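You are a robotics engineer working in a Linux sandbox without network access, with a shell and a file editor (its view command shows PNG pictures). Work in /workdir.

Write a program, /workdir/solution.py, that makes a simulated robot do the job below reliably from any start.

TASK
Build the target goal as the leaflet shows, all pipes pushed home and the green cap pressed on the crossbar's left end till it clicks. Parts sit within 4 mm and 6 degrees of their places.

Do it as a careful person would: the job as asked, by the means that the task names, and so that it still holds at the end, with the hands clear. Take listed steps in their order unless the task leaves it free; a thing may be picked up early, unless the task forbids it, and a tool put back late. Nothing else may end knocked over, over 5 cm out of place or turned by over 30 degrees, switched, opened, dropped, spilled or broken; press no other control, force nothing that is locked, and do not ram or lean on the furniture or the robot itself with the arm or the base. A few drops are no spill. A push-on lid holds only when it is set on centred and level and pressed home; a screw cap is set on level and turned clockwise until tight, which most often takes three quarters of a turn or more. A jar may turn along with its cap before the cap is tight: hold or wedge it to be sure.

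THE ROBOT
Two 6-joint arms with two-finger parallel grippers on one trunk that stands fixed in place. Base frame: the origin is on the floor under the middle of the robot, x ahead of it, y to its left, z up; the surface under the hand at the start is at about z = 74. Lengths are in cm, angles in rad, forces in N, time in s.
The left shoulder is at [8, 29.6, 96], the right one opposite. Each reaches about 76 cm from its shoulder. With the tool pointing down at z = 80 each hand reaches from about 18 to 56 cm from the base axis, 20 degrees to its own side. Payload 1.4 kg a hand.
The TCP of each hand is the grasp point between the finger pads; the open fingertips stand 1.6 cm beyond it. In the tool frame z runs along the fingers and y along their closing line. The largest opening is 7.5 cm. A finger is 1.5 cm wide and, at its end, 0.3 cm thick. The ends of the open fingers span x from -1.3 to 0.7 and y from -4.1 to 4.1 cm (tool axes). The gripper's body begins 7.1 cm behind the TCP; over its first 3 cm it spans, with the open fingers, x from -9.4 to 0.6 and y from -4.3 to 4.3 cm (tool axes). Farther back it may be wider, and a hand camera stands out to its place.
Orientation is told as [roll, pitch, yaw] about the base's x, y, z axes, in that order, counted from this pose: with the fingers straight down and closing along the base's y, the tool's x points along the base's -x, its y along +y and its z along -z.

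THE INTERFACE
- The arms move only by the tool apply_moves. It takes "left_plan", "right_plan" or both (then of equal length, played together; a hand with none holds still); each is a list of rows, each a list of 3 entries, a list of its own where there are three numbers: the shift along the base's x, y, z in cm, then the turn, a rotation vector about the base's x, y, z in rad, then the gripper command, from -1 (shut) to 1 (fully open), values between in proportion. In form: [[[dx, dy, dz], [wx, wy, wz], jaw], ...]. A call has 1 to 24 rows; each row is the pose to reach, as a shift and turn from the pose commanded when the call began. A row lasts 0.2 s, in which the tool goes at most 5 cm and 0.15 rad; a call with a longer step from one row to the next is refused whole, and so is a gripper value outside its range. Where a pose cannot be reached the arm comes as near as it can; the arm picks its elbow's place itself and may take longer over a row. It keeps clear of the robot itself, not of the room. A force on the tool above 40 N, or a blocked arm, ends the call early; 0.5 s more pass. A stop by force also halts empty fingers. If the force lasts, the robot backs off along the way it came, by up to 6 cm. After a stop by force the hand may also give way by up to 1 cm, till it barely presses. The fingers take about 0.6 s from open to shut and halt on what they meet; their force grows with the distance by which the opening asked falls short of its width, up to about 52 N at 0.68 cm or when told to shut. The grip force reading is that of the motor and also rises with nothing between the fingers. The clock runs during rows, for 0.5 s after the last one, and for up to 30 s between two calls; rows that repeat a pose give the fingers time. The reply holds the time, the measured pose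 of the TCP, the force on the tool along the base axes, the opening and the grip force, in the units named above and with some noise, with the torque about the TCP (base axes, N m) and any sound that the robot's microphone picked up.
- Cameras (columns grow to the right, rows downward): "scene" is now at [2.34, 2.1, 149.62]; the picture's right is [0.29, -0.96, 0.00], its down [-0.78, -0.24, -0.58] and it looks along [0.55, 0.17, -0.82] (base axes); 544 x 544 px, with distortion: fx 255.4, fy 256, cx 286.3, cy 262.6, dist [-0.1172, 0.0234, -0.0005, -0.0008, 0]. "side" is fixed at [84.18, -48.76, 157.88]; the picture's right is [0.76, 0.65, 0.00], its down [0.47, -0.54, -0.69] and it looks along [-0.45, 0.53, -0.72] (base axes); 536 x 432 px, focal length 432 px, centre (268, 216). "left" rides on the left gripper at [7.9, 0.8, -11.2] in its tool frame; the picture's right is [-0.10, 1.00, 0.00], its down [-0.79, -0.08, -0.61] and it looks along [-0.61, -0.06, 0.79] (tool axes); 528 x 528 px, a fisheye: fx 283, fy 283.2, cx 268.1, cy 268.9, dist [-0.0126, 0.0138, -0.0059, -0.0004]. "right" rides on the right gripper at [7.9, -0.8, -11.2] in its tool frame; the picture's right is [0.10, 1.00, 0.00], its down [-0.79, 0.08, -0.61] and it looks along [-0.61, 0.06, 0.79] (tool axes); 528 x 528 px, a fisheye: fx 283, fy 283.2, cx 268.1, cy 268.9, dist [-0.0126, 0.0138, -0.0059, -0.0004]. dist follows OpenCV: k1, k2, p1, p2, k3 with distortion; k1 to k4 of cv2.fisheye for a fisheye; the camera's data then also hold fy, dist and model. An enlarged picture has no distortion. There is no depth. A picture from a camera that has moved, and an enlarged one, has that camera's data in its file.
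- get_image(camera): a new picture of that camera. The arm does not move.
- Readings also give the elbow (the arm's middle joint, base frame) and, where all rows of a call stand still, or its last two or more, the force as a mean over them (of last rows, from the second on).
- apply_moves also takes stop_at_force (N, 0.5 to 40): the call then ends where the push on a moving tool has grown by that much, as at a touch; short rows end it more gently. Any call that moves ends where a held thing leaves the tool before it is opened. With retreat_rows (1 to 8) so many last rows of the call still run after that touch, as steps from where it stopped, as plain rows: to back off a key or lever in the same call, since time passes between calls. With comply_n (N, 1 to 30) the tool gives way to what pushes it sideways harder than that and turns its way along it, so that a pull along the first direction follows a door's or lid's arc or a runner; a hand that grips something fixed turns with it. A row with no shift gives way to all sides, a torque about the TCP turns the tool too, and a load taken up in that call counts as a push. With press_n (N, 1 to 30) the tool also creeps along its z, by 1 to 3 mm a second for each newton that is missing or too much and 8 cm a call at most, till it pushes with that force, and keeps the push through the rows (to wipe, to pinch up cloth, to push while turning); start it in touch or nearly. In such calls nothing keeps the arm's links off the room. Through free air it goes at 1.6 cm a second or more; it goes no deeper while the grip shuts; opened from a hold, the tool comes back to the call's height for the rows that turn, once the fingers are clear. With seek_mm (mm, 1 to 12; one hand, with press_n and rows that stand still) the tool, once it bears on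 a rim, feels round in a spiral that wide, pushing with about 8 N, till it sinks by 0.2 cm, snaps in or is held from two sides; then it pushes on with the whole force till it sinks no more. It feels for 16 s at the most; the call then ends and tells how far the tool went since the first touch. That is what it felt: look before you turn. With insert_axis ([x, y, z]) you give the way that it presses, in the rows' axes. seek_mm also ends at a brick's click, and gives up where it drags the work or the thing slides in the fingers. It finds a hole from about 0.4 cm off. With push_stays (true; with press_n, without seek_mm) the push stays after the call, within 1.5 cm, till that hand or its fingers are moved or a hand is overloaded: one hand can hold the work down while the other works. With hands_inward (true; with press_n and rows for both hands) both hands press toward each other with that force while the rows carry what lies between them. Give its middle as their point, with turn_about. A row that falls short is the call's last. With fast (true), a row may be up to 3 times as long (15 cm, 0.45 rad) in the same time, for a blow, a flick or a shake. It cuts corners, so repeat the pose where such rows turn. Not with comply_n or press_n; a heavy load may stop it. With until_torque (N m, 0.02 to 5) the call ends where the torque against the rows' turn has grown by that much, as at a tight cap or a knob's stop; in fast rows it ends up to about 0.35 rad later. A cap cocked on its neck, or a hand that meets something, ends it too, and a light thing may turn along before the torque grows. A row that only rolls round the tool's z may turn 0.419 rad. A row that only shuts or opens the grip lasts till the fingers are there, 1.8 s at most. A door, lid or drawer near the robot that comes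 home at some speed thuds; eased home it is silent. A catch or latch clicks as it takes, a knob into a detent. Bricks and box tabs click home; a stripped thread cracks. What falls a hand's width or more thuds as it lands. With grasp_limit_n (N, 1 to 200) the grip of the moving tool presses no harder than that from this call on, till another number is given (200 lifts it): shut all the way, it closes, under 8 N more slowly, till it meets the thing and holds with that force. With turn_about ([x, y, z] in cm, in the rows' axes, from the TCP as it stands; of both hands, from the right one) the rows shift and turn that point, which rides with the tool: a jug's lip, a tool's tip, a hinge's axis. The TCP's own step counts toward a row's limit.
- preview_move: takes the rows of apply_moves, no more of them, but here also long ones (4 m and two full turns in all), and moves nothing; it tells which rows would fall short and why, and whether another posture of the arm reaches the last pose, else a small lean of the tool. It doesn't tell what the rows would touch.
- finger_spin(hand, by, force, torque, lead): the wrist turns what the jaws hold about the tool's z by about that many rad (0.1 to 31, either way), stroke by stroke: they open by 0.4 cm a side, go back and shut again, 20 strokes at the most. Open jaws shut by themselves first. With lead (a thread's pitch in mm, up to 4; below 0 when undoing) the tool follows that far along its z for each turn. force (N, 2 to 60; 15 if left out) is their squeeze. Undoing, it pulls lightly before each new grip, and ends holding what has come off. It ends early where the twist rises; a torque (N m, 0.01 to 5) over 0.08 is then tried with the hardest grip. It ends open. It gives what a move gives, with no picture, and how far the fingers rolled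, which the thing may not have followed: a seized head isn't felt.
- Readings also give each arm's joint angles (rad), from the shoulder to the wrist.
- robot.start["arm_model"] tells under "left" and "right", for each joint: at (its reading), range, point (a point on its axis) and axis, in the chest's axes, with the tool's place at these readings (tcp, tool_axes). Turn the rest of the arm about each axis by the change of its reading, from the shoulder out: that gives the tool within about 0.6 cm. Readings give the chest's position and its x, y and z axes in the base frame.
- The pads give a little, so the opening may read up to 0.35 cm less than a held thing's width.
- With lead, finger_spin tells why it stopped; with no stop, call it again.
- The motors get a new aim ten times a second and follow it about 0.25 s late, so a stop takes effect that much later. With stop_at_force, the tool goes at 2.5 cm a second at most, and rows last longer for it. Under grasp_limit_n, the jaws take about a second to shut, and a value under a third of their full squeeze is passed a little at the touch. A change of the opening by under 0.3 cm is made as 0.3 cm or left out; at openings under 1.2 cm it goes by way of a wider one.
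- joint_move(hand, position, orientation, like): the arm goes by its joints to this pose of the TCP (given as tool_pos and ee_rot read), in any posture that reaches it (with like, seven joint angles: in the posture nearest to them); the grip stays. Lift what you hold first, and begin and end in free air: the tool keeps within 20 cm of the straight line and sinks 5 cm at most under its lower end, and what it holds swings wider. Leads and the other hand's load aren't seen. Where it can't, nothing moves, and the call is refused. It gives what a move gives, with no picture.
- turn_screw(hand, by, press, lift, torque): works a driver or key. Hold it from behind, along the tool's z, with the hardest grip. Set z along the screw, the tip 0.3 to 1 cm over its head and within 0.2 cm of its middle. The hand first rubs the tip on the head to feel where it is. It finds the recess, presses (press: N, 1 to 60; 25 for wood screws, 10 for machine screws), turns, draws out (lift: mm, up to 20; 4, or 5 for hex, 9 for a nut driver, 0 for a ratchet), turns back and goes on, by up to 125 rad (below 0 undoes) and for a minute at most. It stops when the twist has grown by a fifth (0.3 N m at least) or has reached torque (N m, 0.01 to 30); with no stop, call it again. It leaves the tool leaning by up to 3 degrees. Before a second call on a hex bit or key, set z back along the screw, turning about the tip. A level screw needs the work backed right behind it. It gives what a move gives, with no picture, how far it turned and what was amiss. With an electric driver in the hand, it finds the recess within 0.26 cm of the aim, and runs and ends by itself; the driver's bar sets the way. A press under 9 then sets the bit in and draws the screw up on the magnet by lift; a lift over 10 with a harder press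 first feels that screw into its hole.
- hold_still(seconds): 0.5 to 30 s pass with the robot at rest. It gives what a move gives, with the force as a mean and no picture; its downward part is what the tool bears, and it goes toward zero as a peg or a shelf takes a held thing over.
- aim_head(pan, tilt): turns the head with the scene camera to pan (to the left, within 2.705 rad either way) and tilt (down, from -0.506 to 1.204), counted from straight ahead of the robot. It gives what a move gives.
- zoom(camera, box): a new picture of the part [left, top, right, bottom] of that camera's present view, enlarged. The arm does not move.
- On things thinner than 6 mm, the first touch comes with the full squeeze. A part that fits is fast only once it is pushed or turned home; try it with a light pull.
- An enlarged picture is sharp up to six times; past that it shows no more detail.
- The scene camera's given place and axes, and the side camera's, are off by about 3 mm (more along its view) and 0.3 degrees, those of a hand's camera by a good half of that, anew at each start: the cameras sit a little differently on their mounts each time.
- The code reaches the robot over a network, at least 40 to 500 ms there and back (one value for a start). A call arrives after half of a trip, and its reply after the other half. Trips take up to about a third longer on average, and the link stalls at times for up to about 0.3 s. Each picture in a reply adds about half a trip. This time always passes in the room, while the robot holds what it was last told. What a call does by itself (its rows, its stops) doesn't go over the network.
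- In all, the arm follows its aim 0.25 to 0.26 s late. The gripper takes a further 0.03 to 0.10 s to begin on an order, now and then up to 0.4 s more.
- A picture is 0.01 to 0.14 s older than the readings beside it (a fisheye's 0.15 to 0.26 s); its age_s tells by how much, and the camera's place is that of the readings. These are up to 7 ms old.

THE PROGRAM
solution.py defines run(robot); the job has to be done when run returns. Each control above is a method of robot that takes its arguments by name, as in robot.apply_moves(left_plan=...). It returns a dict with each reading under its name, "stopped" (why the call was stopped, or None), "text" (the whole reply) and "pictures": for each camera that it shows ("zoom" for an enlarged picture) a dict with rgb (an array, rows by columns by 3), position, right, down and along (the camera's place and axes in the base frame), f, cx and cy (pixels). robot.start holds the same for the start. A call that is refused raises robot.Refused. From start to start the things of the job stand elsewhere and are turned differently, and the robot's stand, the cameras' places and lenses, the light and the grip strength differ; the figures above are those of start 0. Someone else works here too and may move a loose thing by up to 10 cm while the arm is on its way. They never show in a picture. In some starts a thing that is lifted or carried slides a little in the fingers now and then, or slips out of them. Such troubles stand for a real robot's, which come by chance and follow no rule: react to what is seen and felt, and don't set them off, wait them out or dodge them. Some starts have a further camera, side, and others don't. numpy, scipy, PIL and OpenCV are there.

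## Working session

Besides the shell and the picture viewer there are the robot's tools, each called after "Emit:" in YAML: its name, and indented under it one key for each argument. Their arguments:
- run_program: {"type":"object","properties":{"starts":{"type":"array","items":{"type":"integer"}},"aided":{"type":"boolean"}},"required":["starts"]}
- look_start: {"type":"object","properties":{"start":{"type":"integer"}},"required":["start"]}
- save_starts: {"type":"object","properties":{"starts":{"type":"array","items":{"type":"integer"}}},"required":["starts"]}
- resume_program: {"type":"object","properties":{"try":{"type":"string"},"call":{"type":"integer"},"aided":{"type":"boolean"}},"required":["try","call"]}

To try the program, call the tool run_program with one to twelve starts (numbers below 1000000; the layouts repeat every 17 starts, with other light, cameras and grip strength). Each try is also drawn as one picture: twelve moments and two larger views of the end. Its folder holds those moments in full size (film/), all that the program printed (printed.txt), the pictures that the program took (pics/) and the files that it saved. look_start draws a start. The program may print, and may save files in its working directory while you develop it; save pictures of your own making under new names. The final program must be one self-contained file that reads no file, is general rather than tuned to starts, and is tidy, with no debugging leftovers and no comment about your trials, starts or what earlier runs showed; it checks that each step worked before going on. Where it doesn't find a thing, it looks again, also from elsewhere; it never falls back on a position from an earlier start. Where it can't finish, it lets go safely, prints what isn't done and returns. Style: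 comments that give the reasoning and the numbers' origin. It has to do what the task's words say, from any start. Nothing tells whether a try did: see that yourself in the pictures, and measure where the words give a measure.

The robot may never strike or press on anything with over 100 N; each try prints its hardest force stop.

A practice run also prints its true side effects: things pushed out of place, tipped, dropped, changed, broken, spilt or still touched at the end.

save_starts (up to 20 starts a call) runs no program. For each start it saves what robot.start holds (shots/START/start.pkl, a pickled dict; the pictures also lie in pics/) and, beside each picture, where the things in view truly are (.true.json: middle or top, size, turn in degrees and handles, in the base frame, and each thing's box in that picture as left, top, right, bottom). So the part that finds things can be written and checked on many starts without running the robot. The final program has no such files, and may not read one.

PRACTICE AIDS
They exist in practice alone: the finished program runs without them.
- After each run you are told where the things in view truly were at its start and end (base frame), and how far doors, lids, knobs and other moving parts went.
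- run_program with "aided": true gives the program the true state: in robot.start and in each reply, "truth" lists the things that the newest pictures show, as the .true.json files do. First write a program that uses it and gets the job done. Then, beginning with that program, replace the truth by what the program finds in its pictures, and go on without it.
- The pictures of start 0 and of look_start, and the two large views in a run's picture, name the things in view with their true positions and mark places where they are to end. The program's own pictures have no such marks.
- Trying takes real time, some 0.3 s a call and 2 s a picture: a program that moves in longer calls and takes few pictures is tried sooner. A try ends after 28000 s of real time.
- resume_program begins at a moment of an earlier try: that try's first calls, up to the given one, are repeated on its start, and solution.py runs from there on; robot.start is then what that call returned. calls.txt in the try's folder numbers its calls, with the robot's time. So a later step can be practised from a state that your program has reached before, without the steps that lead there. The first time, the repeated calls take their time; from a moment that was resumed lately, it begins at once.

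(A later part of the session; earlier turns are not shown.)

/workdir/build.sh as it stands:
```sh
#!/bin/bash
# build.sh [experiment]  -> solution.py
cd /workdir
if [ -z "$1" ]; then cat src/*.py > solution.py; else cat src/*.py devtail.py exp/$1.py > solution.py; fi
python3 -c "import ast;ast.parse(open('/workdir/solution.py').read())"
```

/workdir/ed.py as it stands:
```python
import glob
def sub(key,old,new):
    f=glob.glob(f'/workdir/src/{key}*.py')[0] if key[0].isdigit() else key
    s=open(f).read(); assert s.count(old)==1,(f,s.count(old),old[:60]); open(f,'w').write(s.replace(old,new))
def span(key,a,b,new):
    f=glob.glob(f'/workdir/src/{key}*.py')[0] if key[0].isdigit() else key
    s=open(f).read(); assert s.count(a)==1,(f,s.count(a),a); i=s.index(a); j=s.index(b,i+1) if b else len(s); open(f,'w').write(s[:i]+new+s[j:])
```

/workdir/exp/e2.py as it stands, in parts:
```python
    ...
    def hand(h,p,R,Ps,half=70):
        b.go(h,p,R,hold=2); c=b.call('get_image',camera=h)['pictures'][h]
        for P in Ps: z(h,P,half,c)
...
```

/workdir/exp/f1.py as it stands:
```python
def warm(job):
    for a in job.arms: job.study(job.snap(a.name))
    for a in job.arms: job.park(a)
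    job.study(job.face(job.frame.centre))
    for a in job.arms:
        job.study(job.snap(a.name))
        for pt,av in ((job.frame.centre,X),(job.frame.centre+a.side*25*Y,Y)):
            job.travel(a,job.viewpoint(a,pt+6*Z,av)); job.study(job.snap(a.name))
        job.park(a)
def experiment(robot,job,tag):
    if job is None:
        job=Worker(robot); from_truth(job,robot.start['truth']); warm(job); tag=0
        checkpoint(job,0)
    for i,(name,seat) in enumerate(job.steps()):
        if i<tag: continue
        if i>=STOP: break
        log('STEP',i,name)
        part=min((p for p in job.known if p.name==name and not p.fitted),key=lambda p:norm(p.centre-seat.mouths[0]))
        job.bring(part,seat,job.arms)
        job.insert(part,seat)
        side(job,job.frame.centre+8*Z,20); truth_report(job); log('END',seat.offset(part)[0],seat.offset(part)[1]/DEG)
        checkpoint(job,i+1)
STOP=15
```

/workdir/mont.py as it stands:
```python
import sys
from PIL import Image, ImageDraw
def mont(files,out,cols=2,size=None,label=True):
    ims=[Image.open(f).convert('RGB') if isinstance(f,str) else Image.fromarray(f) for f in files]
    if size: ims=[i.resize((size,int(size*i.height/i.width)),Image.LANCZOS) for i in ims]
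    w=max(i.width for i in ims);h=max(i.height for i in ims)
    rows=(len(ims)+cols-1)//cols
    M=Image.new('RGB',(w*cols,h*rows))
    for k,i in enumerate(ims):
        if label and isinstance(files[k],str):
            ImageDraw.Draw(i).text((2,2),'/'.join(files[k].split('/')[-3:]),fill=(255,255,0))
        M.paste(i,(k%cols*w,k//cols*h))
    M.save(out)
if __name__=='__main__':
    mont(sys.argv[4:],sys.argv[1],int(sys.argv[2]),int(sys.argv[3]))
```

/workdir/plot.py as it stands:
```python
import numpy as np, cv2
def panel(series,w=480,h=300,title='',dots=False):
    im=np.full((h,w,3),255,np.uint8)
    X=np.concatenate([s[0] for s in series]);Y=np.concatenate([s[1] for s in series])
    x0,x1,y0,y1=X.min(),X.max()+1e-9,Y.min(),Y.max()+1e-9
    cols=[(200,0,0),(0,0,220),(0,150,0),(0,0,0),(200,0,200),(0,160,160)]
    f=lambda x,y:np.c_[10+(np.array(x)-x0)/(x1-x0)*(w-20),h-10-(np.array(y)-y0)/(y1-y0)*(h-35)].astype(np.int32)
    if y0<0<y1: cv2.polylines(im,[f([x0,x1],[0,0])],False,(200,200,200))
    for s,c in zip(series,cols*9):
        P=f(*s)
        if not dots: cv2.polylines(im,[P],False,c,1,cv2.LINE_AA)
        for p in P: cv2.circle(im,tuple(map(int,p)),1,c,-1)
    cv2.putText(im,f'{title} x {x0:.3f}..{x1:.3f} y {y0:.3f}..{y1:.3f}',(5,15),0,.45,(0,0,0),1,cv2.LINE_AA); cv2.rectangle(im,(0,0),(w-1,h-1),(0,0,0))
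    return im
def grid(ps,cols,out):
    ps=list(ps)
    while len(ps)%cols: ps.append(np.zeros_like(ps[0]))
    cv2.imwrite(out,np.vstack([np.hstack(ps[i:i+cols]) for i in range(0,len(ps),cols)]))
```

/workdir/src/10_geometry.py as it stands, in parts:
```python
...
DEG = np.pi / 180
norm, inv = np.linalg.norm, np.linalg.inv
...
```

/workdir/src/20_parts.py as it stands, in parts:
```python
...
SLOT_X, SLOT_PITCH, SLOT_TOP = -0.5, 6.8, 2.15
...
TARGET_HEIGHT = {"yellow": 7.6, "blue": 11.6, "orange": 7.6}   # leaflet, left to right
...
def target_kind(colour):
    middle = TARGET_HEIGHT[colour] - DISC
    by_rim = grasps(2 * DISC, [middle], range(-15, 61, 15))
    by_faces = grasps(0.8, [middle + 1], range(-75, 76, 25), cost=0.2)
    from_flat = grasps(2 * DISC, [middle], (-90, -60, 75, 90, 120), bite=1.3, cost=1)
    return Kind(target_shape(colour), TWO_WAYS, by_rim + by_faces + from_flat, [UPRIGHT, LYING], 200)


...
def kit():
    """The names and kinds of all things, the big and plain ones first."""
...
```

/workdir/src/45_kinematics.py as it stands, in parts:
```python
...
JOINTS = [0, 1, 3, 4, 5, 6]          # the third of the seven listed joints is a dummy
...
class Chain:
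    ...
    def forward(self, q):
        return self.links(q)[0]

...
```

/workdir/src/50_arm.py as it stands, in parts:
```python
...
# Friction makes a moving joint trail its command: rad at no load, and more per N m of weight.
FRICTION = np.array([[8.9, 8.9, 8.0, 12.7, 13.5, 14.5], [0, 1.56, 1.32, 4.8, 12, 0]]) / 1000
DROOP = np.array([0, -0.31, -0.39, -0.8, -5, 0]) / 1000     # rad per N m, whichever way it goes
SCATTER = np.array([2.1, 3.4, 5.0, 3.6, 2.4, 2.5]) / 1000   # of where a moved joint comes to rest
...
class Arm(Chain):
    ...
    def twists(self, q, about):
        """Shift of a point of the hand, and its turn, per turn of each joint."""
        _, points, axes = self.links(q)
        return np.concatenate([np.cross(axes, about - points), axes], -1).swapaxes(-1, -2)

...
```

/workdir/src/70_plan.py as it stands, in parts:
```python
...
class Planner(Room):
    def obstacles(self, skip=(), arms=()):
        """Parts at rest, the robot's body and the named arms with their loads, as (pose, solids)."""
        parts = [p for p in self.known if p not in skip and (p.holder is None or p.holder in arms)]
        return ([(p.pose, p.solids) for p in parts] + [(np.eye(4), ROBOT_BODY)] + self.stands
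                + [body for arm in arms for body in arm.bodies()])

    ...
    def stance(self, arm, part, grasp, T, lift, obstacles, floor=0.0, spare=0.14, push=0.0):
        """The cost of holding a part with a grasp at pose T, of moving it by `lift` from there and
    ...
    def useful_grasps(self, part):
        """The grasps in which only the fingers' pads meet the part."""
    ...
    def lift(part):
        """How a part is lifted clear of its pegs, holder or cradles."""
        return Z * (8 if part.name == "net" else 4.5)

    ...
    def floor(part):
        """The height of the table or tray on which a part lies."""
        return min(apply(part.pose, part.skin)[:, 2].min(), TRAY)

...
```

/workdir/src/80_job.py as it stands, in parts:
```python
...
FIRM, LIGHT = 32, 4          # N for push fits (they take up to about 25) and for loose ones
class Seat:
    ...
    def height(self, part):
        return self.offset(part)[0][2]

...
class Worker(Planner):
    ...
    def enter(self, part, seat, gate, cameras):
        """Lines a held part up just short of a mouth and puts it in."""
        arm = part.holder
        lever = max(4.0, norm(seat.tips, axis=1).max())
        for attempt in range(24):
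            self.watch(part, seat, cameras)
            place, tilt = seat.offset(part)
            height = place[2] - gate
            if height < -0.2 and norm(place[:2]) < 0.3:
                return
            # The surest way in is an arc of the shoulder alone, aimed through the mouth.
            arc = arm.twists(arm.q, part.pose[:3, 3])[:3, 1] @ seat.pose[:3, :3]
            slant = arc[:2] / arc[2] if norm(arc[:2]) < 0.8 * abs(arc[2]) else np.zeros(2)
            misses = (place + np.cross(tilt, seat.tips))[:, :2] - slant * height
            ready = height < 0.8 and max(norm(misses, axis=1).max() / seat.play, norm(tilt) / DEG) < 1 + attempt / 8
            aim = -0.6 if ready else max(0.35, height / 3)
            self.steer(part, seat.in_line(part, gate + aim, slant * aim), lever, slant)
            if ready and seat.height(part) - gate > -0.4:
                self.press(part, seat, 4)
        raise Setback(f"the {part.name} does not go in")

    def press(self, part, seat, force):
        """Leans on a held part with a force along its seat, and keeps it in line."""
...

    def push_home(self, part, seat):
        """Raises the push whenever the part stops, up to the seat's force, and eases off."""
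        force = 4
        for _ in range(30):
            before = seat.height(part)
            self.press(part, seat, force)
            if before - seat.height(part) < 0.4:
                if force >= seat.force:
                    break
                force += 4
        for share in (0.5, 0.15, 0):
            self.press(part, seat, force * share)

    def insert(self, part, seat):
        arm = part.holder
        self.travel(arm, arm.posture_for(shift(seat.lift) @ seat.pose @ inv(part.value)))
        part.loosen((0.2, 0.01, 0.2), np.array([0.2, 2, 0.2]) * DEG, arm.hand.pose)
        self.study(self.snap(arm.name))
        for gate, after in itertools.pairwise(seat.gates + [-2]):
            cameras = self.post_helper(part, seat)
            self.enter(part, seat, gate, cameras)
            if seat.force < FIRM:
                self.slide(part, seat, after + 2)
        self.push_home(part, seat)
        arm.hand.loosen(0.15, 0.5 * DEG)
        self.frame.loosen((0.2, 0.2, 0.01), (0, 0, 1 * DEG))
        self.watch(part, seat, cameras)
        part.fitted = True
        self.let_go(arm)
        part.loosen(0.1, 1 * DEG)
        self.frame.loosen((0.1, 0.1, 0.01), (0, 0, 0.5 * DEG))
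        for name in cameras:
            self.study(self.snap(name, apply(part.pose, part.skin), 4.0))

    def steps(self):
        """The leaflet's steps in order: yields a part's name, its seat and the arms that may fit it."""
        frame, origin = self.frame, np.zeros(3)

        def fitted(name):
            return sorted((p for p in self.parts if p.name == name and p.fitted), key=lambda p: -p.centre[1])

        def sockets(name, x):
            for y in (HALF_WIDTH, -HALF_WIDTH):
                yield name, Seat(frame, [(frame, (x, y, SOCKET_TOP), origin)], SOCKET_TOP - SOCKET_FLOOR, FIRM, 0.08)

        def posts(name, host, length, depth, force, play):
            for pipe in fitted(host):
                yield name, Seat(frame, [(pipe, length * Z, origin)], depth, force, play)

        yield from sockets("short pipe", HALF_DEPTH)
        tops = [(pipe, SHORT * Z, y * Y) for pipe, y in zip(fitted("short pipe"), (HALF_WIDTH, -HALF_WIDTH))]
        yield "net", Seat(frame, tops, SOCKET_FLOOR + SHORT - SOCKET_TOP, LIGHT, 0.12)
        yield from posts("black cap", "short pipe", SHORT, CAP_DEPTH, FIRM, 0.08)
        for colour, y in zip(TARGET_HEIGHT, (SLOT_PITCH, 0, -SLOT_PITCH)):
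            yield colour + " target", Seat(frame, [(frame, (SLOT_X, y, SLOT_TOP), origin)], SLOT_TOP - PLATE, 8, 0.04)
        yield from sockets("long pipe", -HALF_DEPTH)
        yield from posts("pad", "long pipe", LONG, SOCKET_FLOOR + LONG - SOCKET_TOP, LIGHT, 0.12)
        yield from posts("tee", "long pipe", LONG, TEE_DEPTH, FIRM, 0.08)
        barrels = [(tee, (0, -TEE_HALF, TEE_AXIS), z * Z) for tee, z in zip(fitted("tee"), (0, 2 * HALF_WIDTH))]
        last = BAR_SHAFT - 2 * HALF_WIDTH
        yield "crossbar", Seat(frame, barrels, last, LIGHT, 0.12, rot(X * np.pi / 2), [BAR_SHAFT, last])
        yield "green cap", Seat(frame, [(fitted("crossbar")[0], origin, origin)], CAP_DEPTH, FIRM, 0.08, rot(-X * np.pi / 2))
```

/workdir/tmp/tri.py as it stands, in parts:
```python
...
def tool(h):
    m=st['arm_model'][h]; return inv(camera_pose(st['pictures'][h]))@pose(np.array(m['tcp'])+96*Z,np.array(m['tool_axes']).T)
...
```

```bash
cd /workdir && grep -E "STEP|route|OFFSET|press|END|REPLY|grip" runs/012_start10/log.txt | sed -e 's/gates.*//' -e 's/  */ /g' | cut -c1-130; grep TRUE runs/012_start10/log.txt | tail -8
```

```text
 43 #22 STEP 0 short pipe
 43 #22 route short pipe [55.97 17.67 76.89] pick left at[-0.1 0. 6.7] z[-0.9 0. -0.5] x[-0.5 0. 0.9] w2.1 0.6s
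 55 #30 grip left (0, 200) 2.01 54.3
 58 #31 route short pipe [56.05 17.59 81.11] fit 0.2s
 78 #39 OFFSET [ 0.17 -0.08 5.82] [-0.13 -0.84 0. ] 
 83 #42 OFFSET [-0.15 -0.01 3.51] [ 0.21 0.74 -0. ] 
 86 #45 OFFSET [ 0.24 -0.03 3.53] [ 0.14 -0.35 0. ] 
 90 #47 press 4 F [-0.7 -0.2 2.9] [-0.09 0.06 2.52] [ 0.49 -0.11 0. ] 2.01
 92 #49 OFFSET [-0.05 -0.02 2.53] [ 0.41 -0.26 0. ] 
 94 #50 press 4 F [-2.7 -1.1 2.8] [-0.05 0.04 2.53] [ 0.42 -0.21 0. ] 2.01
 95 #51 press 8 F [-1.2 -0.6 6.1] [-0.08 0.15 2.33] [ 0.94 -0.15 0. ] 2.01
 97 #52 press 12 F [-2.4 -1.1 10. ] [-0.08 0.21 2.04] [ 1.23 -0.06 0. ] 2.01
 99 #53 press 16 F [-0.2 -1.4 13.9] [-0.09 0.24 1.77] [ 1.35 -0.16 0. ] 2.01
 101 #54 press 20 F [ 0.5 -1.8 14.2] [-0.14 0.36 0.31] [ 2.28 -0.03 0. ] 2.01
 103 #55 press 20 F [-0.3 0.2 16.3] [-0.18 0.38 -0.62] [ 2.34 0.03 -0. ] 2.01
 105 #56 press 20 F [-1.7 1.2 20.5] [-0.11 0.38 -0.59] [ 2.34 -0.13 0. ] 2.01
 108 #57 press 24 F [-1.8 1.2 24.4] [-0.22 0.43 -0.83] [ 2.34 0.24 -0. ] 2.01
 110 #58 press 28 F [-3.5 1.8 28.8] [-0.47 0.43 -1.36] [ 2.27 0.94 -0. ] 2.01
 112 #59 press 28 F [-4.5 2.2 29.7] [-0.49 0.37 -1.43] [ 2. 0.95 -0. ] 2.01
 114 #60 press 32 F [-4.8 2.1 33.2] [-0.56 0.38 -1.53] [ 2.01 1.09 -0. ] 2.01
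 116 #61 press 16.0 F [-3.6 2.3 18.1] [-0.12 0.17 -0.69] [ 0.93 0.16 -0. ] 2.01
 118 #62 press 4.8 F [-0.4 1.2 6.1] [-0.07 0.03 -0.33] [ 0.24 0.09 -0. ] 2.01
 120 #63 press 0 F [-0.4 1.2 1.8] [-0. -0.05 -0.12] [-0.16 -0.01 0. ] 2.01
 122 #65 OFFSET [ 0.02 -0.01 -0.22] [ 0.04 0.02 -0. ] 
 124 #66 grip left (3.8099999999999996,) 3.81 0.1
 128 #70 END [-0. -0.01 -0.03] [ 0.04 0.12 -0. ]
 128 #70 STEP 1 short pipe
 129 #70 route short pipe [55.95 23.18 76.89] pick left at[-0.1 0. 6.7] z[-0.9 0. -0.5] x[-0.5 0. 0.9] w2.1 0.6s
 147 #80 grip left (0, 200) 2.01 53.3
 151 #81 route short pipe [56.05 23.2 81.19] pass at[-0.2 0. 8.8] z[ 0.3 0. -1. ] x[-1. 0. -0.3] w2.1 0.2s
 177 #91 grip right (0, 200) 2.04 53.6
 179 #92 grip left (3.8099999999999996,) 3.81 0.0
 189 #95 route short pipe [44.54 1.01 88.76] fit 0.2s
 207 #102 OFFSET [-0.14 -0.09 5.35] [ 0.42 -0.24 0. ] 
 211 #105 OFFSET [0.06 0.01 3.7 ] [ 0.25 0.81 -0. ] 
 215 #108 OFFSET [0.41 0.13 3.72] [ 0.49 0.26 -0. ] 
 219 #111 OFFSET [0.09 0.02 3.28] [ 0.24 1.1 -0. ] 
 223 #113 press 4 F [1.7 1.2 5.7] [-0.06 -0.02 2.59] [ 0.32 0.66 -0. ] 2.04
 226 #115 OFFSET [-0.02 0.01 2.72] [ 0.44 0.55 -0. ] 
 228 #116 press 4 F [2.3 0.5 6.4] [-0.09 -0.01 2.67] [ 0.4 0.65 -0. ] 2.04
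 229 #117 press 8 F [2.2 0.3 8.8] [-0.09 -0.01 2.47] [ 0.4 0.62 -0. ] 2.04
 231 #118 press 12 F [ 1.9 0.1 11.6] [-0.14 -0.03 2.22] [ 0.36 0.71 -0. ] 2.04
 234 #119 press 16 F [ 1.6 0.3 13.8] [-0.13 -0.03 1.82] [ 0.39 0.6 -0. ] 2.04
 236 #120 press 20 F [ 0.8 0.3 14. ] [-0.25 -0.07 0.95] [ 0.31 0.8 -0. ] 2.04
 238 #121 press 20 F [ 1.1 0.2 14.2] [-0.26 -0.08 0.12] [ 0.25 0.96 -0. ] 2.04
 240 #122 press 20 F [ 1.1 0.8 18.9] [-0.19 -0.05 -0.18] [ 0.28 0.84 -0. ] 2.04
 243 #123 press 24 F [ 1.2 0.3 22.2] [-0.52 -0.12 -0.46] [ 0.13 1.27 -0. ] 2.04
 245 #124 press 28 F [ 0.6 0.2 26. ] [-0.52 -0.12 -0.52] [ 0.15 1.19 -0. ] 2.04
 247 #125 press 32 F [ 1.2 0.9 29.6] [-0.74 -0.25 -1.01] [-0.11 1.6 0. ] 2.04
 250 #126 press 32 F [ 0.9 0.5 31.4] [-0.73 -0.25 -1.08] [-0.07 1.47 0. ] 2.04
 252 #127 press 16.0 F [-1. 0.2 20.2] [-0.19 -0.11 -0.23] [ 0.24 0.22 -0. ] 2.04
 254 #128 press 4.8 F [-1.8 -0.4 6.9] [-0.03 -0.05 -0. ] [ 0.34 -0.08 0. ] 2.04
 257 #129 press 0 F [-2. -0.4 -0.3] [ 0.08 -0.01 0.14] [ 0.42 -0.3 0. ] 2.04
 259 #131 OFFSET [-0.01 0. 0.09] [ 0.57 0.04 -0. ] 
 261 #132 grip right (3.84,) 3.84 0.1
 265 #136 END [-0.1 -0.03 0.08] [ 0.43 0.35 -0. ]
 265 #136 STEP 2 net
 265 #136 route net [ 44.81 -43.47 78.56] pick right at[ -0.2 -12.7 6.2] z[ 0.4 0.4 -0.9] x[-0.6 -0.6 -0.5] w2.9 0.4s
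 283 #144 grip right (0, 200) 2.86 54.3
 290 #145 route net [ 44.47 -43.47 86.2 ] fit 0.3s
 322 #155 OFFSET [-0.02 -0.34 12.07] [-1.73 3.14 -1.35] 
 335 #160 OFFSET [-0.37 -0.11 10.21] [-0.87 0.83 0.14] 
 342 #165 OFFSET [ 0.02 0.01 10.32] [-0.66 0.13 -0.02] 
 352 #170 OFFSET [-0.02 0.01 9.45] [-0.5 -0.09 -0.22] 
 373 #175 press 4 F [-0.2 0.6 1.8] [-0.01 -0.05 -0.06] [-0.13 0.02 -0.08] 2.82
 375 #176 press 2.0 F [0.7 0.4 0.7] [-0.02 -0.04 -0.06] [-0.12 0.03 -0.07] 2.82
 378 #177 press 0.6 F [-0.1 0. 0.5] [-0.03 0.02 -0.01] [0.03 0.03 0.01] 2.82
 381 #178 press 0 F [-0. -0.2 0.3] [-0.03 0.04 0. ] [0.03 0.02 0.02] 2.82
 386 #182 OFFSET [-0.01 -0.02 -0.02] [ 0.04 -0.01 -0.06] 
 388 #183 grip right (4.62,) 4.62 0.0
 392 #187 END [-0.03 -0.03 -0.01] [ 0.1 0.03 -0.11]
 392 #187 STEP 3 black cap
 392 #187 route black cap [ 44.68 -28.4 75.6 ] pick right at[-0.4 0. 1.9] z[ 0.3 0. -1. ] x[-1. 0. -0.3] w2.8 0.3s
 405 #196 grip right (0, 200) 2.72 54.1
 409 #197 route black cap [ 44.54 -28.32 80.04] put 0.2s
 423 #201 grip right (4.5200000000000005,) 4.52 0.1
 424 #202 route black cap [31.95 -6.1 75.04] pick left at[-0.5 0. 1.8] z[ 0.5 0. -0.9] x[-0.9 0. -0.5] w2.8 0.3s
 441 #212 grip left (0, 200) 2.72 53.6
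 444 #213 route black cap [32.1 -6.37 79.64] fit 0.2s
 467 #220 OFFSET [0.03 0.21 4.06] [ 0.01 0.13 -0. ] 
 472 #223 OFFSET [ 0.02 -0.08 2.68] [ 0.95 -0.02 0. ] 
 477 #226 OFFSET [ 0.04 -0.03 2.33] [ 1.57 0.03 -0. ] 
 481 #229 OFFSET [ 0.04 -0.03 2.32] [ 1.71 0.13 -0. ] 
 484 #232 OFFSET [ 0.04 -0.03 2.33] [ 1.81 0.22 -0. ] 
 488 #235 OFFSET [ 0.03 -0.03 2.33] [ 1.92 0.26 -0. ] 
 493 #238 OFFSET [ 0.08 -0.01 2.31] [ 0.58 0.47 -0. ] 
 499 #240 press 4 F [ 2.5 -1.4 0.3] [-0.29 0.17 0.31] [ 1.03 1.87 -0. ] 2.72
 502 #242 OFFSET [-0.16 0.07 0.36] [ 0.93 1.82 -0. ] 
 506 #243 press 4 F [ 2.5 -0.8 5.7] [-0.02 0.03 -0.1 ] [ 0.58 0.68 -0. ] 2.72
 510 #244 press 4 F [ 2.3 -0.7 6.4] [ 0.06 0. -0.07] [ 0.43 0.19 -0. ] 2.72
 514 #245 press 8 F [ 1.3 -0.3 9. ] [ 0.02 0.02 -0.11] [ 0.44 0.19 -0. ] 2.72
 518 #246 press 12 F [ 1.7 0.1 13.2] [-0.04 0.09 -0.26] [ 0.63 0.28 -0. ] 2.72
 522 #247 press 16 F [ 1.1 0. 17. ] [-0.15 0.16 -0.33] [ 0.75 0.3 -0. ] 2.72
 526 #248 press 20 F [ 0.2 0.1 19.7] [-0.41 0.25 -0.65] [ 0.93 0.84 -0. ] 2.72
 531 #249 press 24 F [-0.6 0.2 23.2] [-0.46 0.3 -0.72] [ 1.07 0.95 -0. ] 2.72
 535 #250 press 28 F [-0. -0.2 27.4] [-0.57 0.37 -1.21] [ 1.32 1.38 -0. ] 2.72
 539 #251 press 28 F [-1.1 -0. 27.3] [-0.63 0.39 -1.34] [ 1.35 1.48 -0. ] 2.72
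 543 #252 press 32 F [-1.1 0. 31.9] [-0.57 0.34 -1.47] [ 1.29 1.24 -0. ] 2.72
 548 #253 press 16.0 F [-1.2 0.6 20.1] [-0.04 0.11 -0.5 ] [ 0.53 -0.34 0. ] 2.72
 553 #254 press 4.8 F [-1.1 0.6 8.4] [ 0.1 -0.08 -0.1 ] [-0.05 -0.84 0. ] 2.72
 557 #255 press 0 F [-2.1 0.9 -0.9] [ 0.13 -0.11 0.09] [-0.12 -0.9 0. ] 2.72
 560 #257 OFFSET [ 0.12 -0.18 0.04] [-0.14 -0.82 0. ] 
 561 #258 grip left (4.5200000000000005,) 4.52 0.0
 565 #262 END [ 0.05 -0.07 -0. ] [-0.05 -0.09 0. ]
 565 #262 STEP 4 black cap
 565 #262 route black cap [ 50.19 -32.39 75.6 ] pick right at[-0.5 0. 1.8] z[ 0.5 0. -0.9] x[-0.9 0. -0.5] w2.8 0.3s
 591 #275 grip right (0, 200) 2.75 54.3
 596 #276 route black cap [ 50.24 -32.25 79.99] fit 0.2s
 618 #283 OFFSET [-0.29 -0.26 3.95] [-0.78 0.77 0. ] 
 623 #286 OFFSET [0.17 0.06 2.69] [-0.76 0.89 0. ] 
 627 #289 OFFSET [0.1 0.05 2.47] [-0.77 1.25 0. ] 
 631 #292 OFFSET [0.06 0. 2.2 ] [-0.84 1.49 0. ] 
 634 #295 OFFSET [0.06 0.02 2.19] [-0.76 1.56 0. ] 
 638 #298 OFFSET [ 0.07 -0. 2.19] [-0.77 1.53 0. ] 
 642 #301 OFFSET [0.06 0.01 2.19] [-0.71 1.59 0. ] 
 649 #304 OFFSET [-0. 0.02 1.03] [-0.33 0.45 0. ] 
 653 #305 press 4 F [2.1 0.8 0.8] [-0.08 -0.03 0.73] [-0.35 0.5 0. ] 2.75
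 658 #306 press 8 F [2.1 0.6 1.7] [-0.21 -0.09 0.07] [-0.5 0.83 0. ] 2.75
 662 #307 press 8 F [1.3 0.4 5.2] [-0.2 -0.08 -0.08] [-0.51 0.77 0. ] 2.75
 666 #308 press 12 F [ 1.2 0.6 11. ] [-0.16 -0.07 -0.18] [-0.45 0.6 0. ] 2.75
 669 #309 press 16 F [ 1.2 0.6 16.2] [-0.12 -0.03 -0.32] [-0.34 0.4 0. ] 2.75
 673 #310 press 20 F [ 0.9 0.4 19.2] [-0.36 -0.11 -0.63] [-0.49 0.92 0. ] 2.75
 677 #311 press 24 F [ 0.8 -0.4 23.5] [-0.55 -0.16 -0.84] [-0.54 1.09 0. ] 2.75
 680 #312 press 28 F [ 1. -0.3 26.2] [-0.64 -0.19 -1.29] [-0.7 1.6 0. ] 2.75
 684 #313 press 28 F [ 0.2 0. 28.8] [-0.66 -0.21 -1.36] [-0.7 1.6 0. ] 2.75
 688 #314 press 32 F [-0.1 0.6 31.4] [-0.67 -0.22 -1.41] [-0.7 1.59 0. ] 2.75
 692 #315 press 16.0 F [-0.8 -0.4 20.4] [-0.2 -0.04 -0.5 ] [-0.14 -0. 0. ] 2.75
 696 #316 press 4.8 F [-1.9 -0.2 6.6] [-0.01 0.07 -0.13] [ 0.17 -0.51 0. ] 2.75
 699 #317 press 0 F [-1.5 -0.1 2. ] [-0.01 0.11 -0.04] [ 0.3 -0.59 0. ] 2.75
 702 #319 OFFSET [ 0.06 0.21 -0.07] [ 0.47 -0.56 0. ] 
 704 #320 grip right (4.55,) 4.56 0.0
 708 #324 END [-0.02 0.11 -0.02] [ 0.23 -0.47 0. ]
 708 #324 STEP 5 yellow target
 708 #324 route yellow target [ 44.79 -36.44 78.34] pick right at[-0.1 0. 4.9] z[ 0.7 0. -0.7] x[-0.7 0. -0.7] w5.2 0.1s
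 723 #333 grip right (0, 200) 5.24 54.1
 726 #334 route yellow target [ 44.56 -36.5 82.82] fit 0.1s
 747 #342 OFFSET [-0.11 0.14 4.27] [ 0.48 -1.28 0.07] 
 751 #345 OFFSET [0.23 0.29 2.83] [ 0.36 -1.48 -0.07] 
 755 #348 OFFSET [0.12 0.13 2.3 ] [-0.1 -1.06 -0.06] 
 760 #351 OFFSET [-0.19 -0.04 1.25] [-0.35 -0.21 -0.43] 
 768 #353 press 4 F [-0. 1.2 4.8] [-0.32 -0.04 -0.03] [-0.45 0.48 0.23] 5.3
 771 #354 press 8 F [-0.5 0.5 9.6] [-0.38 -0.02 -0.08] [-0.37 0.6 0.33] 5.3
 774 #355 press 4.0 F [-2. 0.2 7.9] [-0.36 -0.04 -0.07] [-0.42 0.54 0.28] 5.3
 777 #356 press 1.2 F [-1.9 -0.3 5.6] [-0.29 -0. 0.05] [-0.36 0.37 0.2 ] 5.3
 780 #357 press 0 F [-1.9 0.2 3.4] [-0.24 -0.02 0.07] [-0.39 0.26 0.16] 5.3
 783 #359 OFFSET [-0.21 -0.03 0.12] [-0.33 0.42 0.19] 
 786 #360 grip right (7.1,) 7.11 0.0
 791 #364 END [ 0.06 -0.05 0.07] [-0.35 -2.18 -1.14]
 791 #364 STEP 6 blue target
 791 #364 route blue target [ 54.76 -36.45 80.31] pick right at[-0.2 0. 8.9] z[ 0.5 0. -0.9] x[-0.9 0. -0.5] w5.2 0.1s
 806 #372 grip right (0, 200) 5.27 53.4
 809 #373 route blue target [ 54.55 -36.43 84.74] fit 0.0s
 827 #380 OFFSET [-0.87 -0.1 4.41] [-0.86 5.83 0.06] 
 834 #383 OFFSET [ 0.15 -0.06 2.46] [-0.35 1.26 -0.58] 
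 838 #386 OFFSET [ 0.26 -0.01 2.37] [-0.32 1.41 -0.5 ] 
 841 #389 OFFSET [0.27 0.12 2.35] [-0.1 1.23 -0.29] 
 845 #392 OFFSET [0.21 0.26 2.29] [0.09 1.26 0.12] 
 848 #395 OFFSET [0.27 0.14 2.26] [-0.36 0.94 0.83] 
 852 #398 OFFSET [0.33 0.15 2.17] [-0.11 0.14 0.49] 
 856 #401 OFFSET [0.31 0.17 2.14] [ 0.17 -0.49 -0.09] 
 859 #404 OFFSET [0.07 0.04 2.04] [ 0.13 -0.28 -0.53] 
 864 #407 OFFSET [-0.07 -0.04 1.41] [-0.12 -0.04 -0.85] 
 870 #409 press 4 F [1.2 0.4 0.5] [-0.13 -0.01 -0.01] [0.06 0.16 0.01] 5.27
 873 #410 press 8 F [0.9 0.9 4.4] [-0.27 -0.05 -0.22] [-0.05 0.44 0.06] 5.27
 876 #411 press 4.0 F [ 0. -0.1 3.8] [-0.26 -0.06 -0.22] [-0.05 0.44 0.05] 5.27
 879 #412 press 1.2 F [0.6 0.2 2.4] [-0.16 -0.03 -0.14] [ 0. 0.23 -0. ] 5.27
 882 #413 press 0 F [ 0.3 -0.2 0.8] [-0.16 -0.03 -0.14] [ 0. 0.23 -0. ] 5.27
 885 #415 OFFSET [-0.05 -0.03 -0.03] [ 0.02 -0.26 0.14] 
 887 #416 grip right (7.069999999999999,) 7.07 0.0
 892 #420 END [ 0.01 -0.04 0.07] [-0.08 -0.7 0.35]
 892 #420 STEP 7 orange target
 action, *details = self.route(part, seat, arms)
 File "solution.py", line 1450, in route
 892 #420 TRUE frame [46.  -6.  76.9] -96.0 0 believed [46.1  -5.97 74.02]
 892 #420 TRUE net [6.03 0.03 9.9 ] yaw 180.0 tilt 0.0 [ 5.9 13.9] believed [ 5.94 -0.07  9.88] [-0.03 -0.01 -0.08]
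 892 #420 TRUE yellow target [-0.51  6.78  4.3 ] yaw 0.0 tilt 0.0 [0.4 8.1] believed [-0.53  6.76  4.12] [-0.32 -0.42 -0.46]
 892 #420 TRUE blue target [-0.5  -0.05  6.2 ] yaw 1.0 tilt 0.0 [ 0.4 12.1] believed [-0.56 -0.03  6.16] [-0.08 -0.7   0.35]
 892 #420 TRUE short pipe [  6.13 -12.43   9.4 ] yaw -78.0 tilt 0.0 [ 2.9 15.9] believed [  5.97 -12.57   9.4 ] [ 0.19  0.16 -5.73]
 892 #420 TRUE short pipe [ 5.92 12.59  9.4 ] yaw 94.0 tilt 180.0 [ 2.9 15.9] believed [ 5.98 12.44  9.35] [-0.4   0.01 -2.77]
 892 #420 TRUE black cap [ 5.92 12.59 15.2 ] yaw -68.0 tilt 0.0 [14.1 16.3] believed [ 6.02 12.43 15.04] [ 0.   -0.12 -7.99]
 892 #420 TRUE black cap [  6.13 -12.43  15.2 ] yaw 17.0 tilt 0.0 [14.1 16.3] believed [  5.97 -12.48  15.06] [ 0.18 -0.48  4.02]
```

```bash
cd /workdir && cat >> dev.py <<'E'

def loadcp(f):
    u=pickle.Unpickler(open(f,'rb')); u.persistent_load=lambda n: None if n=='TAP' else globals()[n]; return u.load()[0]
def gname(g):
    R=g.tool[:3,:3]; return 'at%s z%s x%s w%.1f'%(g.tool[:3,3].round(1),R[:,2].round(1),R[:,0].round(1),g.width)
E
python3 - <<'E'
from ed import *
sub('20','range(-75, 76, 25), cost=0.2)','range(-75, 76, 25), [90], cost=0.2)')
E
python3 - <<'E'
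from dev import *
job=loadcp('runs/012_start10/cp_0420.pkl')
name,seat=list(itertools.islice(job.steps(),8))[7]
part=[p for p in job.parts if p.name==name][0]
ob=job.obstacles(skip=[part]); part.kind=target_kind('orange')
for g in job.useful_grasps(part):
    print(gname(g),job.stance(job.right,part,g,part.pose,job.lift(part),ob,job.floor(part))[0],job.stance(job.right,part,g,seat.pose,seat.lift,ob,0,.14,seat.force)[0])
E
ls runs/012_start10/cp*; python3 mont.py tmp/m.png 3 500 runs/012_start10/ov_{0420,0090,0163,0165,0406,0407}.jpg
```

```text
at[-0.2  0.   5.1] z[-0.3  0.  -1. ] x[-1.   0.   0.3] w5.2 0.645135741130024 inf
at[-0.2  0.   5. ] z[ 0.  0. -1.] x[-1.  0.  0.] w5.2 0.3980681884011906 inf
at[-0.2  0.   4.9] z[ 0.3  0.  -1. ] x[-1.   0.  -0.3] w5.2 0.4056083818786545 inf
at[-0.2  0.   4.9] z[ 0.5  0.  -0.9] x[-0.9  0.  -0.5] w5.2 0.7222926950741069 inf
at[-0.1  0.   4.9] z[ 0.7  0.  -0.7] x[-0.7  0.  -0.7] w5.2 inf inf
at[-0.1  0.   4.8] z[ 0.9  0.  -0.5] x[-0.5  0.  -0.9] w5.2 inf inf
at[-0.  -0.1  6.2] z[-0.  -1.  -0.3] x[-0.  -0.3  1. ] w0.8 inf inf
at[-0.  -0.1  6.2] z[-0.  -0.8 -0.6] x[-0.  -0.6  0.8] w0.8 1.8489650317425372 inf
at[-0.  -0.2  6.1] z[-0.  -0.4 -0.9] x[-0.  -0.9  0.4] w0.8 0.728269665228152 inf
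at[-0.  -0.2  6. ] z[ 0.  0. -1.] x[-0. -1.  0.] w0.8 0.5749748919202864 1.1000451094493287
at[-0.  -0.2  5.9] z[ 0.   0.4 -0.9] x[-0.  -0.9 -0.4] w0.8 0.7425118090340371 1.5556931661292568
at[-0.  -0.1  5.8] z[ 0.   0.8 -0.6] x[-0.  -0.6 -0.8] w0.8 inf inf
at[-0.  -0.1  5.8] z[ 0.   1.  -0.3] x[-0.  -0.3 -1. ] w0.8 inf inf
at[1.3 0.  5.2] z[-1.  0. -0.] x[-0.  0.  1.] w5.2 inf inf
at[1.  0.  5.8] z[-0.9  0.  -0.5] x[-0.5  0.   0.9] w5.2 inf inf
at[-1.3  0.   5.1] z[ 1.   0.  -0.3] x[-0.3  0.  -1. ] w5.2 inf inf
at[-1.3  0.   4.8] z[ 1.  0. -0.] x[-0.  0. -1.] w5.2 inf inf
at[-1.   0.   4.2] z[0.9 0.  0.5] x[ 0.5  0.  -0.9] w5.2 inf inf
runs/012_start10/cp_0022.pkl
runs/012_start10/cp_0070.pkl
runs/012_start10/cp_0136.pkl
runs/012_start10/cp_0187.pkl
runs/012_start10/cp_0262.pkl
runs/012_start10/cp_0324.pkl
runs/012_start10/cp_0364.pkl
runs/012_start10/cp_0420.pkl
```

View /workdir/tmp/m.png

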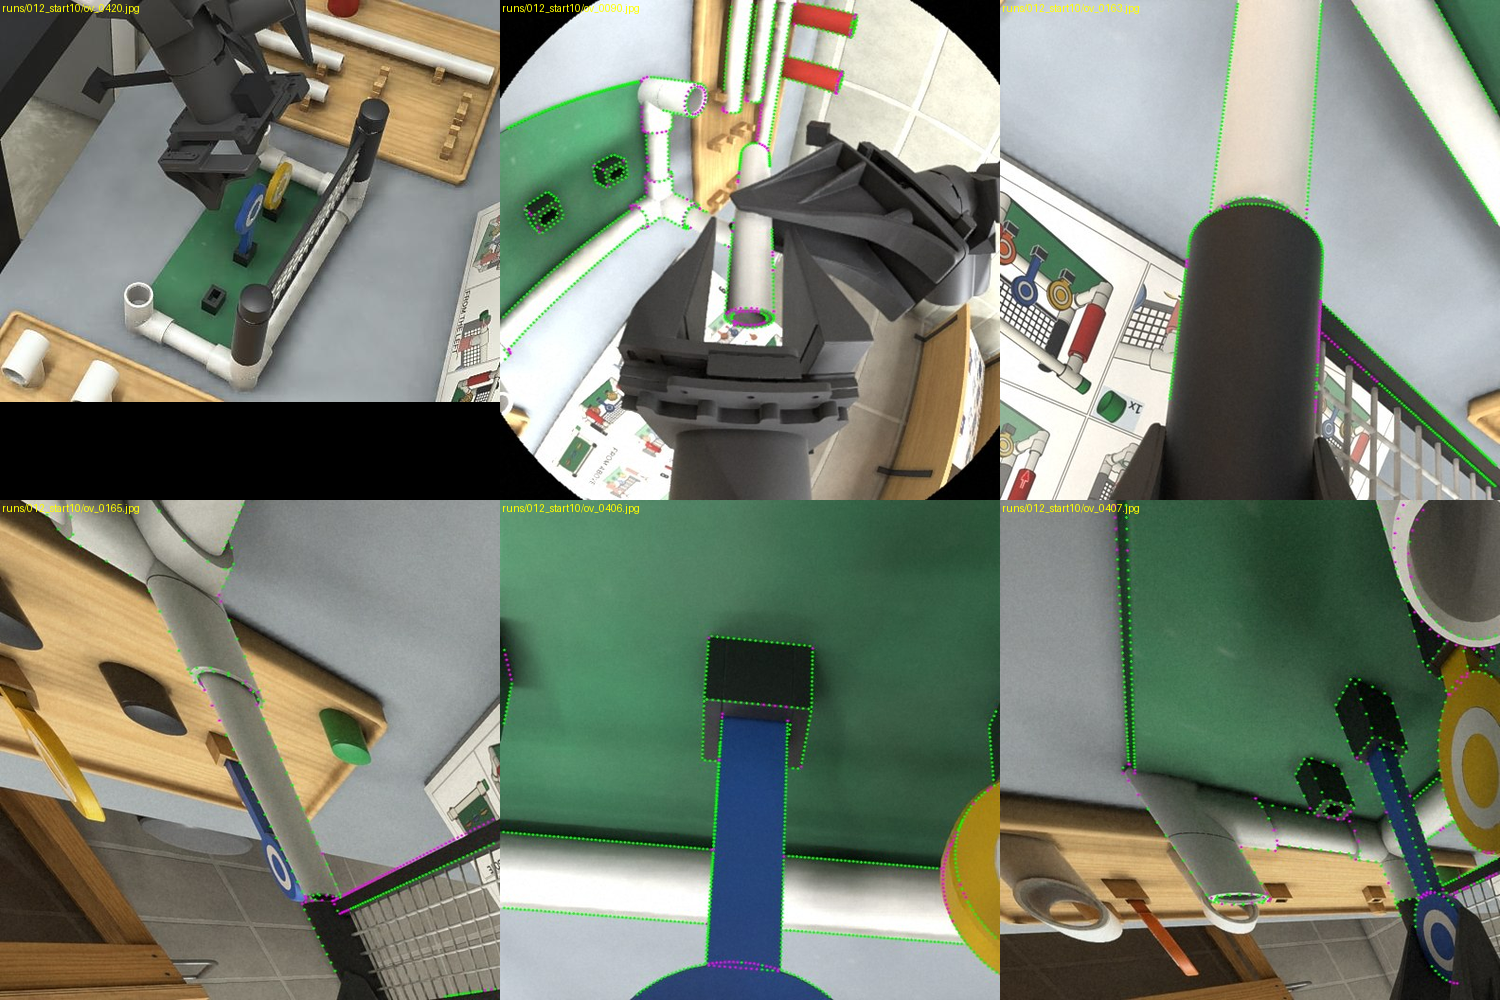

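```bash
cd /workdir && python3 - <<'E'
from dev import *
job=loadcp('runs/012_start10/cp_0420.pkl')
calls,M=pickle.load(open('runs/012_start10/calls.pkl','rb'))
for arm,a,b in((job.left,56,63),(job.right,122,129),(job.left,244,255),(job.right,308,317)):
    Q=[];Tq=[]
    for c in calls[a-1:b]:
        r=c[3]; q=np.array(r[arm.name+'_joint angles'])[JOINTS]
        w=np.r_[np.array(r[arm.name+'_mean force'])/100,r[arm.name+'_wrist_torque']]
        Q.append(q);Tq.append(w@arm.twists(q,arm.forward(q)[:3,3]))
    Q=np.array(Q);Tq=np.array(Tq)
    print(arm.name)
    for q,t in zip(Q,Tq): print(((q-Q[-1])*1e3).round().astype(int),t.round(1))
# friction refit
rows=[]
for name,c,post,q,mot,w,n in M:
    d=post[-1]-(post[-2] if len(post)>1 else c[0]); tot=post[-1]-c[0]
    for j in range(6):
        if abs(d[j])>1e-4 and abs(tot[j])>0.1: rows.append((j,np.sign(d[j]),w[j],(q-post[-1])[j]*1e3))
rows=np.array(rows)
for j in range(6):
    r=rows[rows[:,0]==j]; A=np.c_[r[:,1],r[:,1]*abs(r[:,2]),r[:,2]]; x=np.linalg.lstsq(A,-r[:,3],rcond=1e-4)[0]; print(j,len(r),x,np.std(A@x+r[:,3]),np.std(r[:,3]))
E
```

```text
left
[  3 -19  32 -23  46  12] [-0.1 -9.6 -4.4  0.2 -3.3 -0. ]
[  1 -14  32 -19  44  11] [ -0.1 -11.4  -5.2   0.2  -3.9   0. ]
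[  1  -3  34 -19  42  11] [  0.  -13.3  -5.8   0.4  -4.7  -0.1]
[  1   5  23 -11  37   4] [  0.  -13.5  -5.7   0.7  -4.8  -0.1]
[ 1  7 23 -9 39  2] [  0.2 -15.1  -6.4   0.7  -5.4  -0.1]
[ 0  2  7 -5 19  0] [-0.2 -8.1 -3.3  0.5 -2.8 -0. ]
[ 0  0  4 -2  7  0] [-0.4 -2.8 -1.2  0.2 -0.9  0.1]
[0 0 0 0 0 0] [-0.4 -0.8 -0.3  0.1 -0.2 -0. ]
right
[ -2  19 -19  19  -4   0] [ 0.2 -8.5 -5.4 -0.7 -0.1  0. ]
[ 0 19 -8 16 -4  0] [ 0.  -9.9 -6.2 -0.7  0.1 -0. ]
[ 0 17 -3 11 -4  0] [  0.1 -11.4  -7.   -0.6   0.1  -0.1]
[ 0 24  6  4 -2  0] [  0.3 -13.   -8.   -0.7  -0.   -0. ]
[ 0 21 13 -3 -2  0] [  0.2 -13.7  -8.3  -0.6   0.1  -0. ]
[ 0  5  6 -3  0  0] [ 0.2 -8.7 -5.1 -0.2  0.  -0.1]
[0 2 2 0 0 0] [ 0.1 -2.8 -1.3  0.3  0.  -0.1]
[0 0 0 0 0 0] [ 0.1  0.3  0.6  0.4 -0.1 -0. ]
left
[  0  20 -35  36   5   0] [-0.2 -3.4 -2.6 -1.  -0.1 -0.1]
[  0  18 -30  33   8   0] [-0.2 -4.5 -3.1 -0.8 -0.2 -0. ]
[  0  18 -25  31  10  -2] [-0.4 -6.7 -4.5 -1.2 -0.2 -0.1]
[  0  13 -14  26  12  -2] [-0.3 -8.5 -5.6 -1.3 -0.4 -0. ]
[ 0 13 -4 26 12 -2] [-0.1 -9.7 -6.1 -1.2 -0.5  0. ]
[ 0 13 -2 28 14 -2] [  0.  -11.4  -7.   -1.2  -0.7   0.1]
[ 0 21  3 24 15 -4] [  0.2 -13.6  -8.5  -1.6  -0.9   0.1]
[ 0 20  8 21 15 -4] [  0.2 -13.5  -8.2  -1.3  -1.    0.2]
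[ 1 18 17  9 14 -4] [  0.2 -15.8  -9.6  -1.7  -1.1   0.1]
[ 0  6  8 -2  8 -2] [-0.  -9.9 -6.  -1.  -0.6  0.1]
[ 0  0  7 -7  1  0] [ 0.  -4.1 -2.4 -0.3 -0.3  0. ]
[0 0 0 0 0 0] [ 0.   0.5  0.8  0.5 -0.   0.1]
right
[  2  14 -21  32   9   0] [ 0.1 -5.  -4.  -1.2 -0.3  0. ]
[  2  14 -14  21   7   2] [ 0.2 -7.2 -5.6 -1.5 -0.6  0. ]
[ 2 16 -7 23  7  2] [ 0.1 -8.4 -6.4 -1.7 -0.5  0. ]
[ 2 13  4 16  7  2] [ -0.2 -10.2  -7.6  -1.8  -0.5  -0. ]
[ 2 23  6 14  7  0] [ -0.2 -11.4  -8.5  -2.1  -0.5   0. ]
[ 0 23  9 11  7  0] [  0.  -12.4  -9.   -2.   -0.7   0. ]
[ 0 23 11  9  7  0] [  0.3 -13.5  -9.7  -2.2  -0.8   0.1]
[0 6 6 0 5 0] [-0.1 -8.6 -6.1 -1.2 -0.5  0.1]
[0 2 0 0 2 2] [ 0.1 -2.8 -1.6 -0.1 -0.2  0.1]
[0 0 0 0 0 0] [ 0.1 -0.8 -0.2  0.2 -0.1  0. ]
0 38 [-0.063  0.     0.   ] 1.9803147604962328 1.9806042068068614
1 56 [-2.463  0.38   0.114] 3.233252422776568 3.3591288304611755
2 42 [-15.509   2.76   -0.084] 4.634572457096598 4.841546886787457
3 65 [-0.272  4.135  0.139] 4.803574505187095 6.073880227598126
4 32 [  3.778 -13.135 -25.41 ] 3.1510190162896072 6.240168572302805
5 33 [2.105 0.    0.   ] 3.365657145082193 3.973603599017324
```

```bash
cd /workdir && python3 - <<'E'
from ed import *
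sub('50','[[8.9, 8.9, 8.0, 12.7, 13.5, 14.5], [0, 1.56, 1.32, 4.8, 12, 0]]','[[8.9, 7.5, 8.0, 12.7, 15.0, 16.0], [0, 1.75, 1.32, 8.5, 20, 0]]')
sub('50','-0.8, -5, 0])','-0.8, -10, 0])')
sub('80','norm(tilt) / DEG) < 1','norm(tilt) / (2 * DEG)) < 1')
sub('80','''        for colour, y in zip(TARGET_HEIGHT, (SLOT_PITCH, 0, -SLOT_PITCH)):
''','''        # The tall target goes in last, as it would be in the way of the hand.
        for colour, y in (("yellow", SLOT_PITCH), ("orange", -SLOT_PITCH), ("blue", 0)):
''')
span('80','    def push_home(','    def insert(','''    def push_home(self, part, seat, least):
        """Raises the push whenever the part stops, till it stands at its full depth under well
        more than it took to move it, and eases off again."""
        force = moved_at = 4
        for _ in range(30):
            before = seat.height(part)
            self.press(part, seat, force)
            # The links bend by about 0.3 mm for each N, which the readings take for depth.
            to_go = seat.height(part) + 0.03 * force
            if before - seat.height(part) > 0.5 and before > -0.3:
                moved_at = force
            elif force >= seat.force or to_go < 0.3 and force >= max(moved_at + 8, least):
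                break
            else:
                force += 4
        self.press(part, seat, force / 4)
        self.press(part, seat, 0)

''')
sub('80','self.push_home(part, seat)\n','self.push_home(part, seat, FIRM if part.name == "green cap" else 0)\n')
sub('exp/f1.py','''    for i,(name''','''    for p,(n,k) in zip(job.parts,kit()): p.kind=k
    for i,(name''')
E
echo /workdir/runs/012_start10/cp_0364.pkl > resume.txt; ./build.sh f1
```

```text
(no output)
```

Emit:
resume_program:
  try: "012_start10"
  call: 364
  aided: true

```text
start 10: the program ran to its end; ended at 1372 s after 578 calls; force stops 0; side effects: goal tee is still touched; goal bar is still touched; picture: runs/013_start10/film.png
truly, at the start (base frame, cm): goal frame middle [46.0, -6.0, 76.9], turned -96.0 degrees; long pipe middle [37.4, 23.1, 76.9], turned -90.0 degrees; short pipe middle [55.9, 23.3, 76.9], turned -90.0 degrees; post pad middle [32.5, 34.3, 80.1], turned 24.0 degrees; tee fitting middle [31.8, -28.0, 77.3], turned -90.0 degrees; slip cap middle [44.7, -28.4, 75.7], turned 167.0 degrees; long pipe middle [37.5, 17.6, 76.9], turned -90.0 degrees; short pipe middle [56.0, 17.8, 76.9], turned -90.0 degrees; post pad middle [42.4, 34.8, 80.1], turned 175.0 degrees; tee fitting middle [39.3, -28.0, 77.3], turned -90.0 degrees; slip cap middle [50.2, -32.4, 75.7], turned 180.0 degrees; net panel middle [44.8, -43.5, 78.6], turned 0.0 degrees; yellow target middle [44.8, -36.5, 78.4], turned -90.0 degrees; blue target middle [54.8, -36.5, 80.4], turned -90.0 degrees; orange target middle [34.8, -36.5, 78.4], turned -90.0 degrees; crossbar middle [45.9, 28.7, 76.9], turned -90.0 degrees
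truly, at the end (base frame, cm): goal frame middle [46.0, -5.8, 76.9], turned -96.0 degrees; long pipe middle [38.8, -17.2, 85.4], turned 67.0 degrees; short pipe middle [50.6, -18.9, 83.4], turned -175.0 degrees; post pad middle [38.7, -17.3, 85.5], turned 17.0 degrees; tee fitting middle [38.9, -16.8, 94.2], turned -100.0 degrees; slip cap middle [53.3, 6.0, 89.2], turned -164.0 degrees; long pipe middle [41.3, 7.3, 85.4], turned 133.0 degrees; short pipe middle [53.3, 6.0, 83.4], turned -2.0 degrees; post pad middle [41.2, 7.3, 85.4], turned 129.0 degrees; tee fitting middle [41.3, 7.3, 94.2], turned -96.0 degrees; slip cap middle [50.6, -18.9, 89.2], turned -80.0 degrees; net panel middle [51.9, -6.5, 83.9], turned 84.0 degrees; yellow target middle [46.2, 1.0, 78.2], turned -96.0 degrees; blue target middle [45.4, -5.7, 80.2], turned -96.0 degrees; orange target middle [44.7, -12.5, 78.3], turned 84.0 degrees; crossbar middle [39.1, -15.1, 95.3], turned 172.0 degrees
^^^^^^
  File "solution.py", line 1681, in enter
    raise Setback(f"the {part.name} does not go in")
<run_path>.Setback: the crossbar does not go in
```

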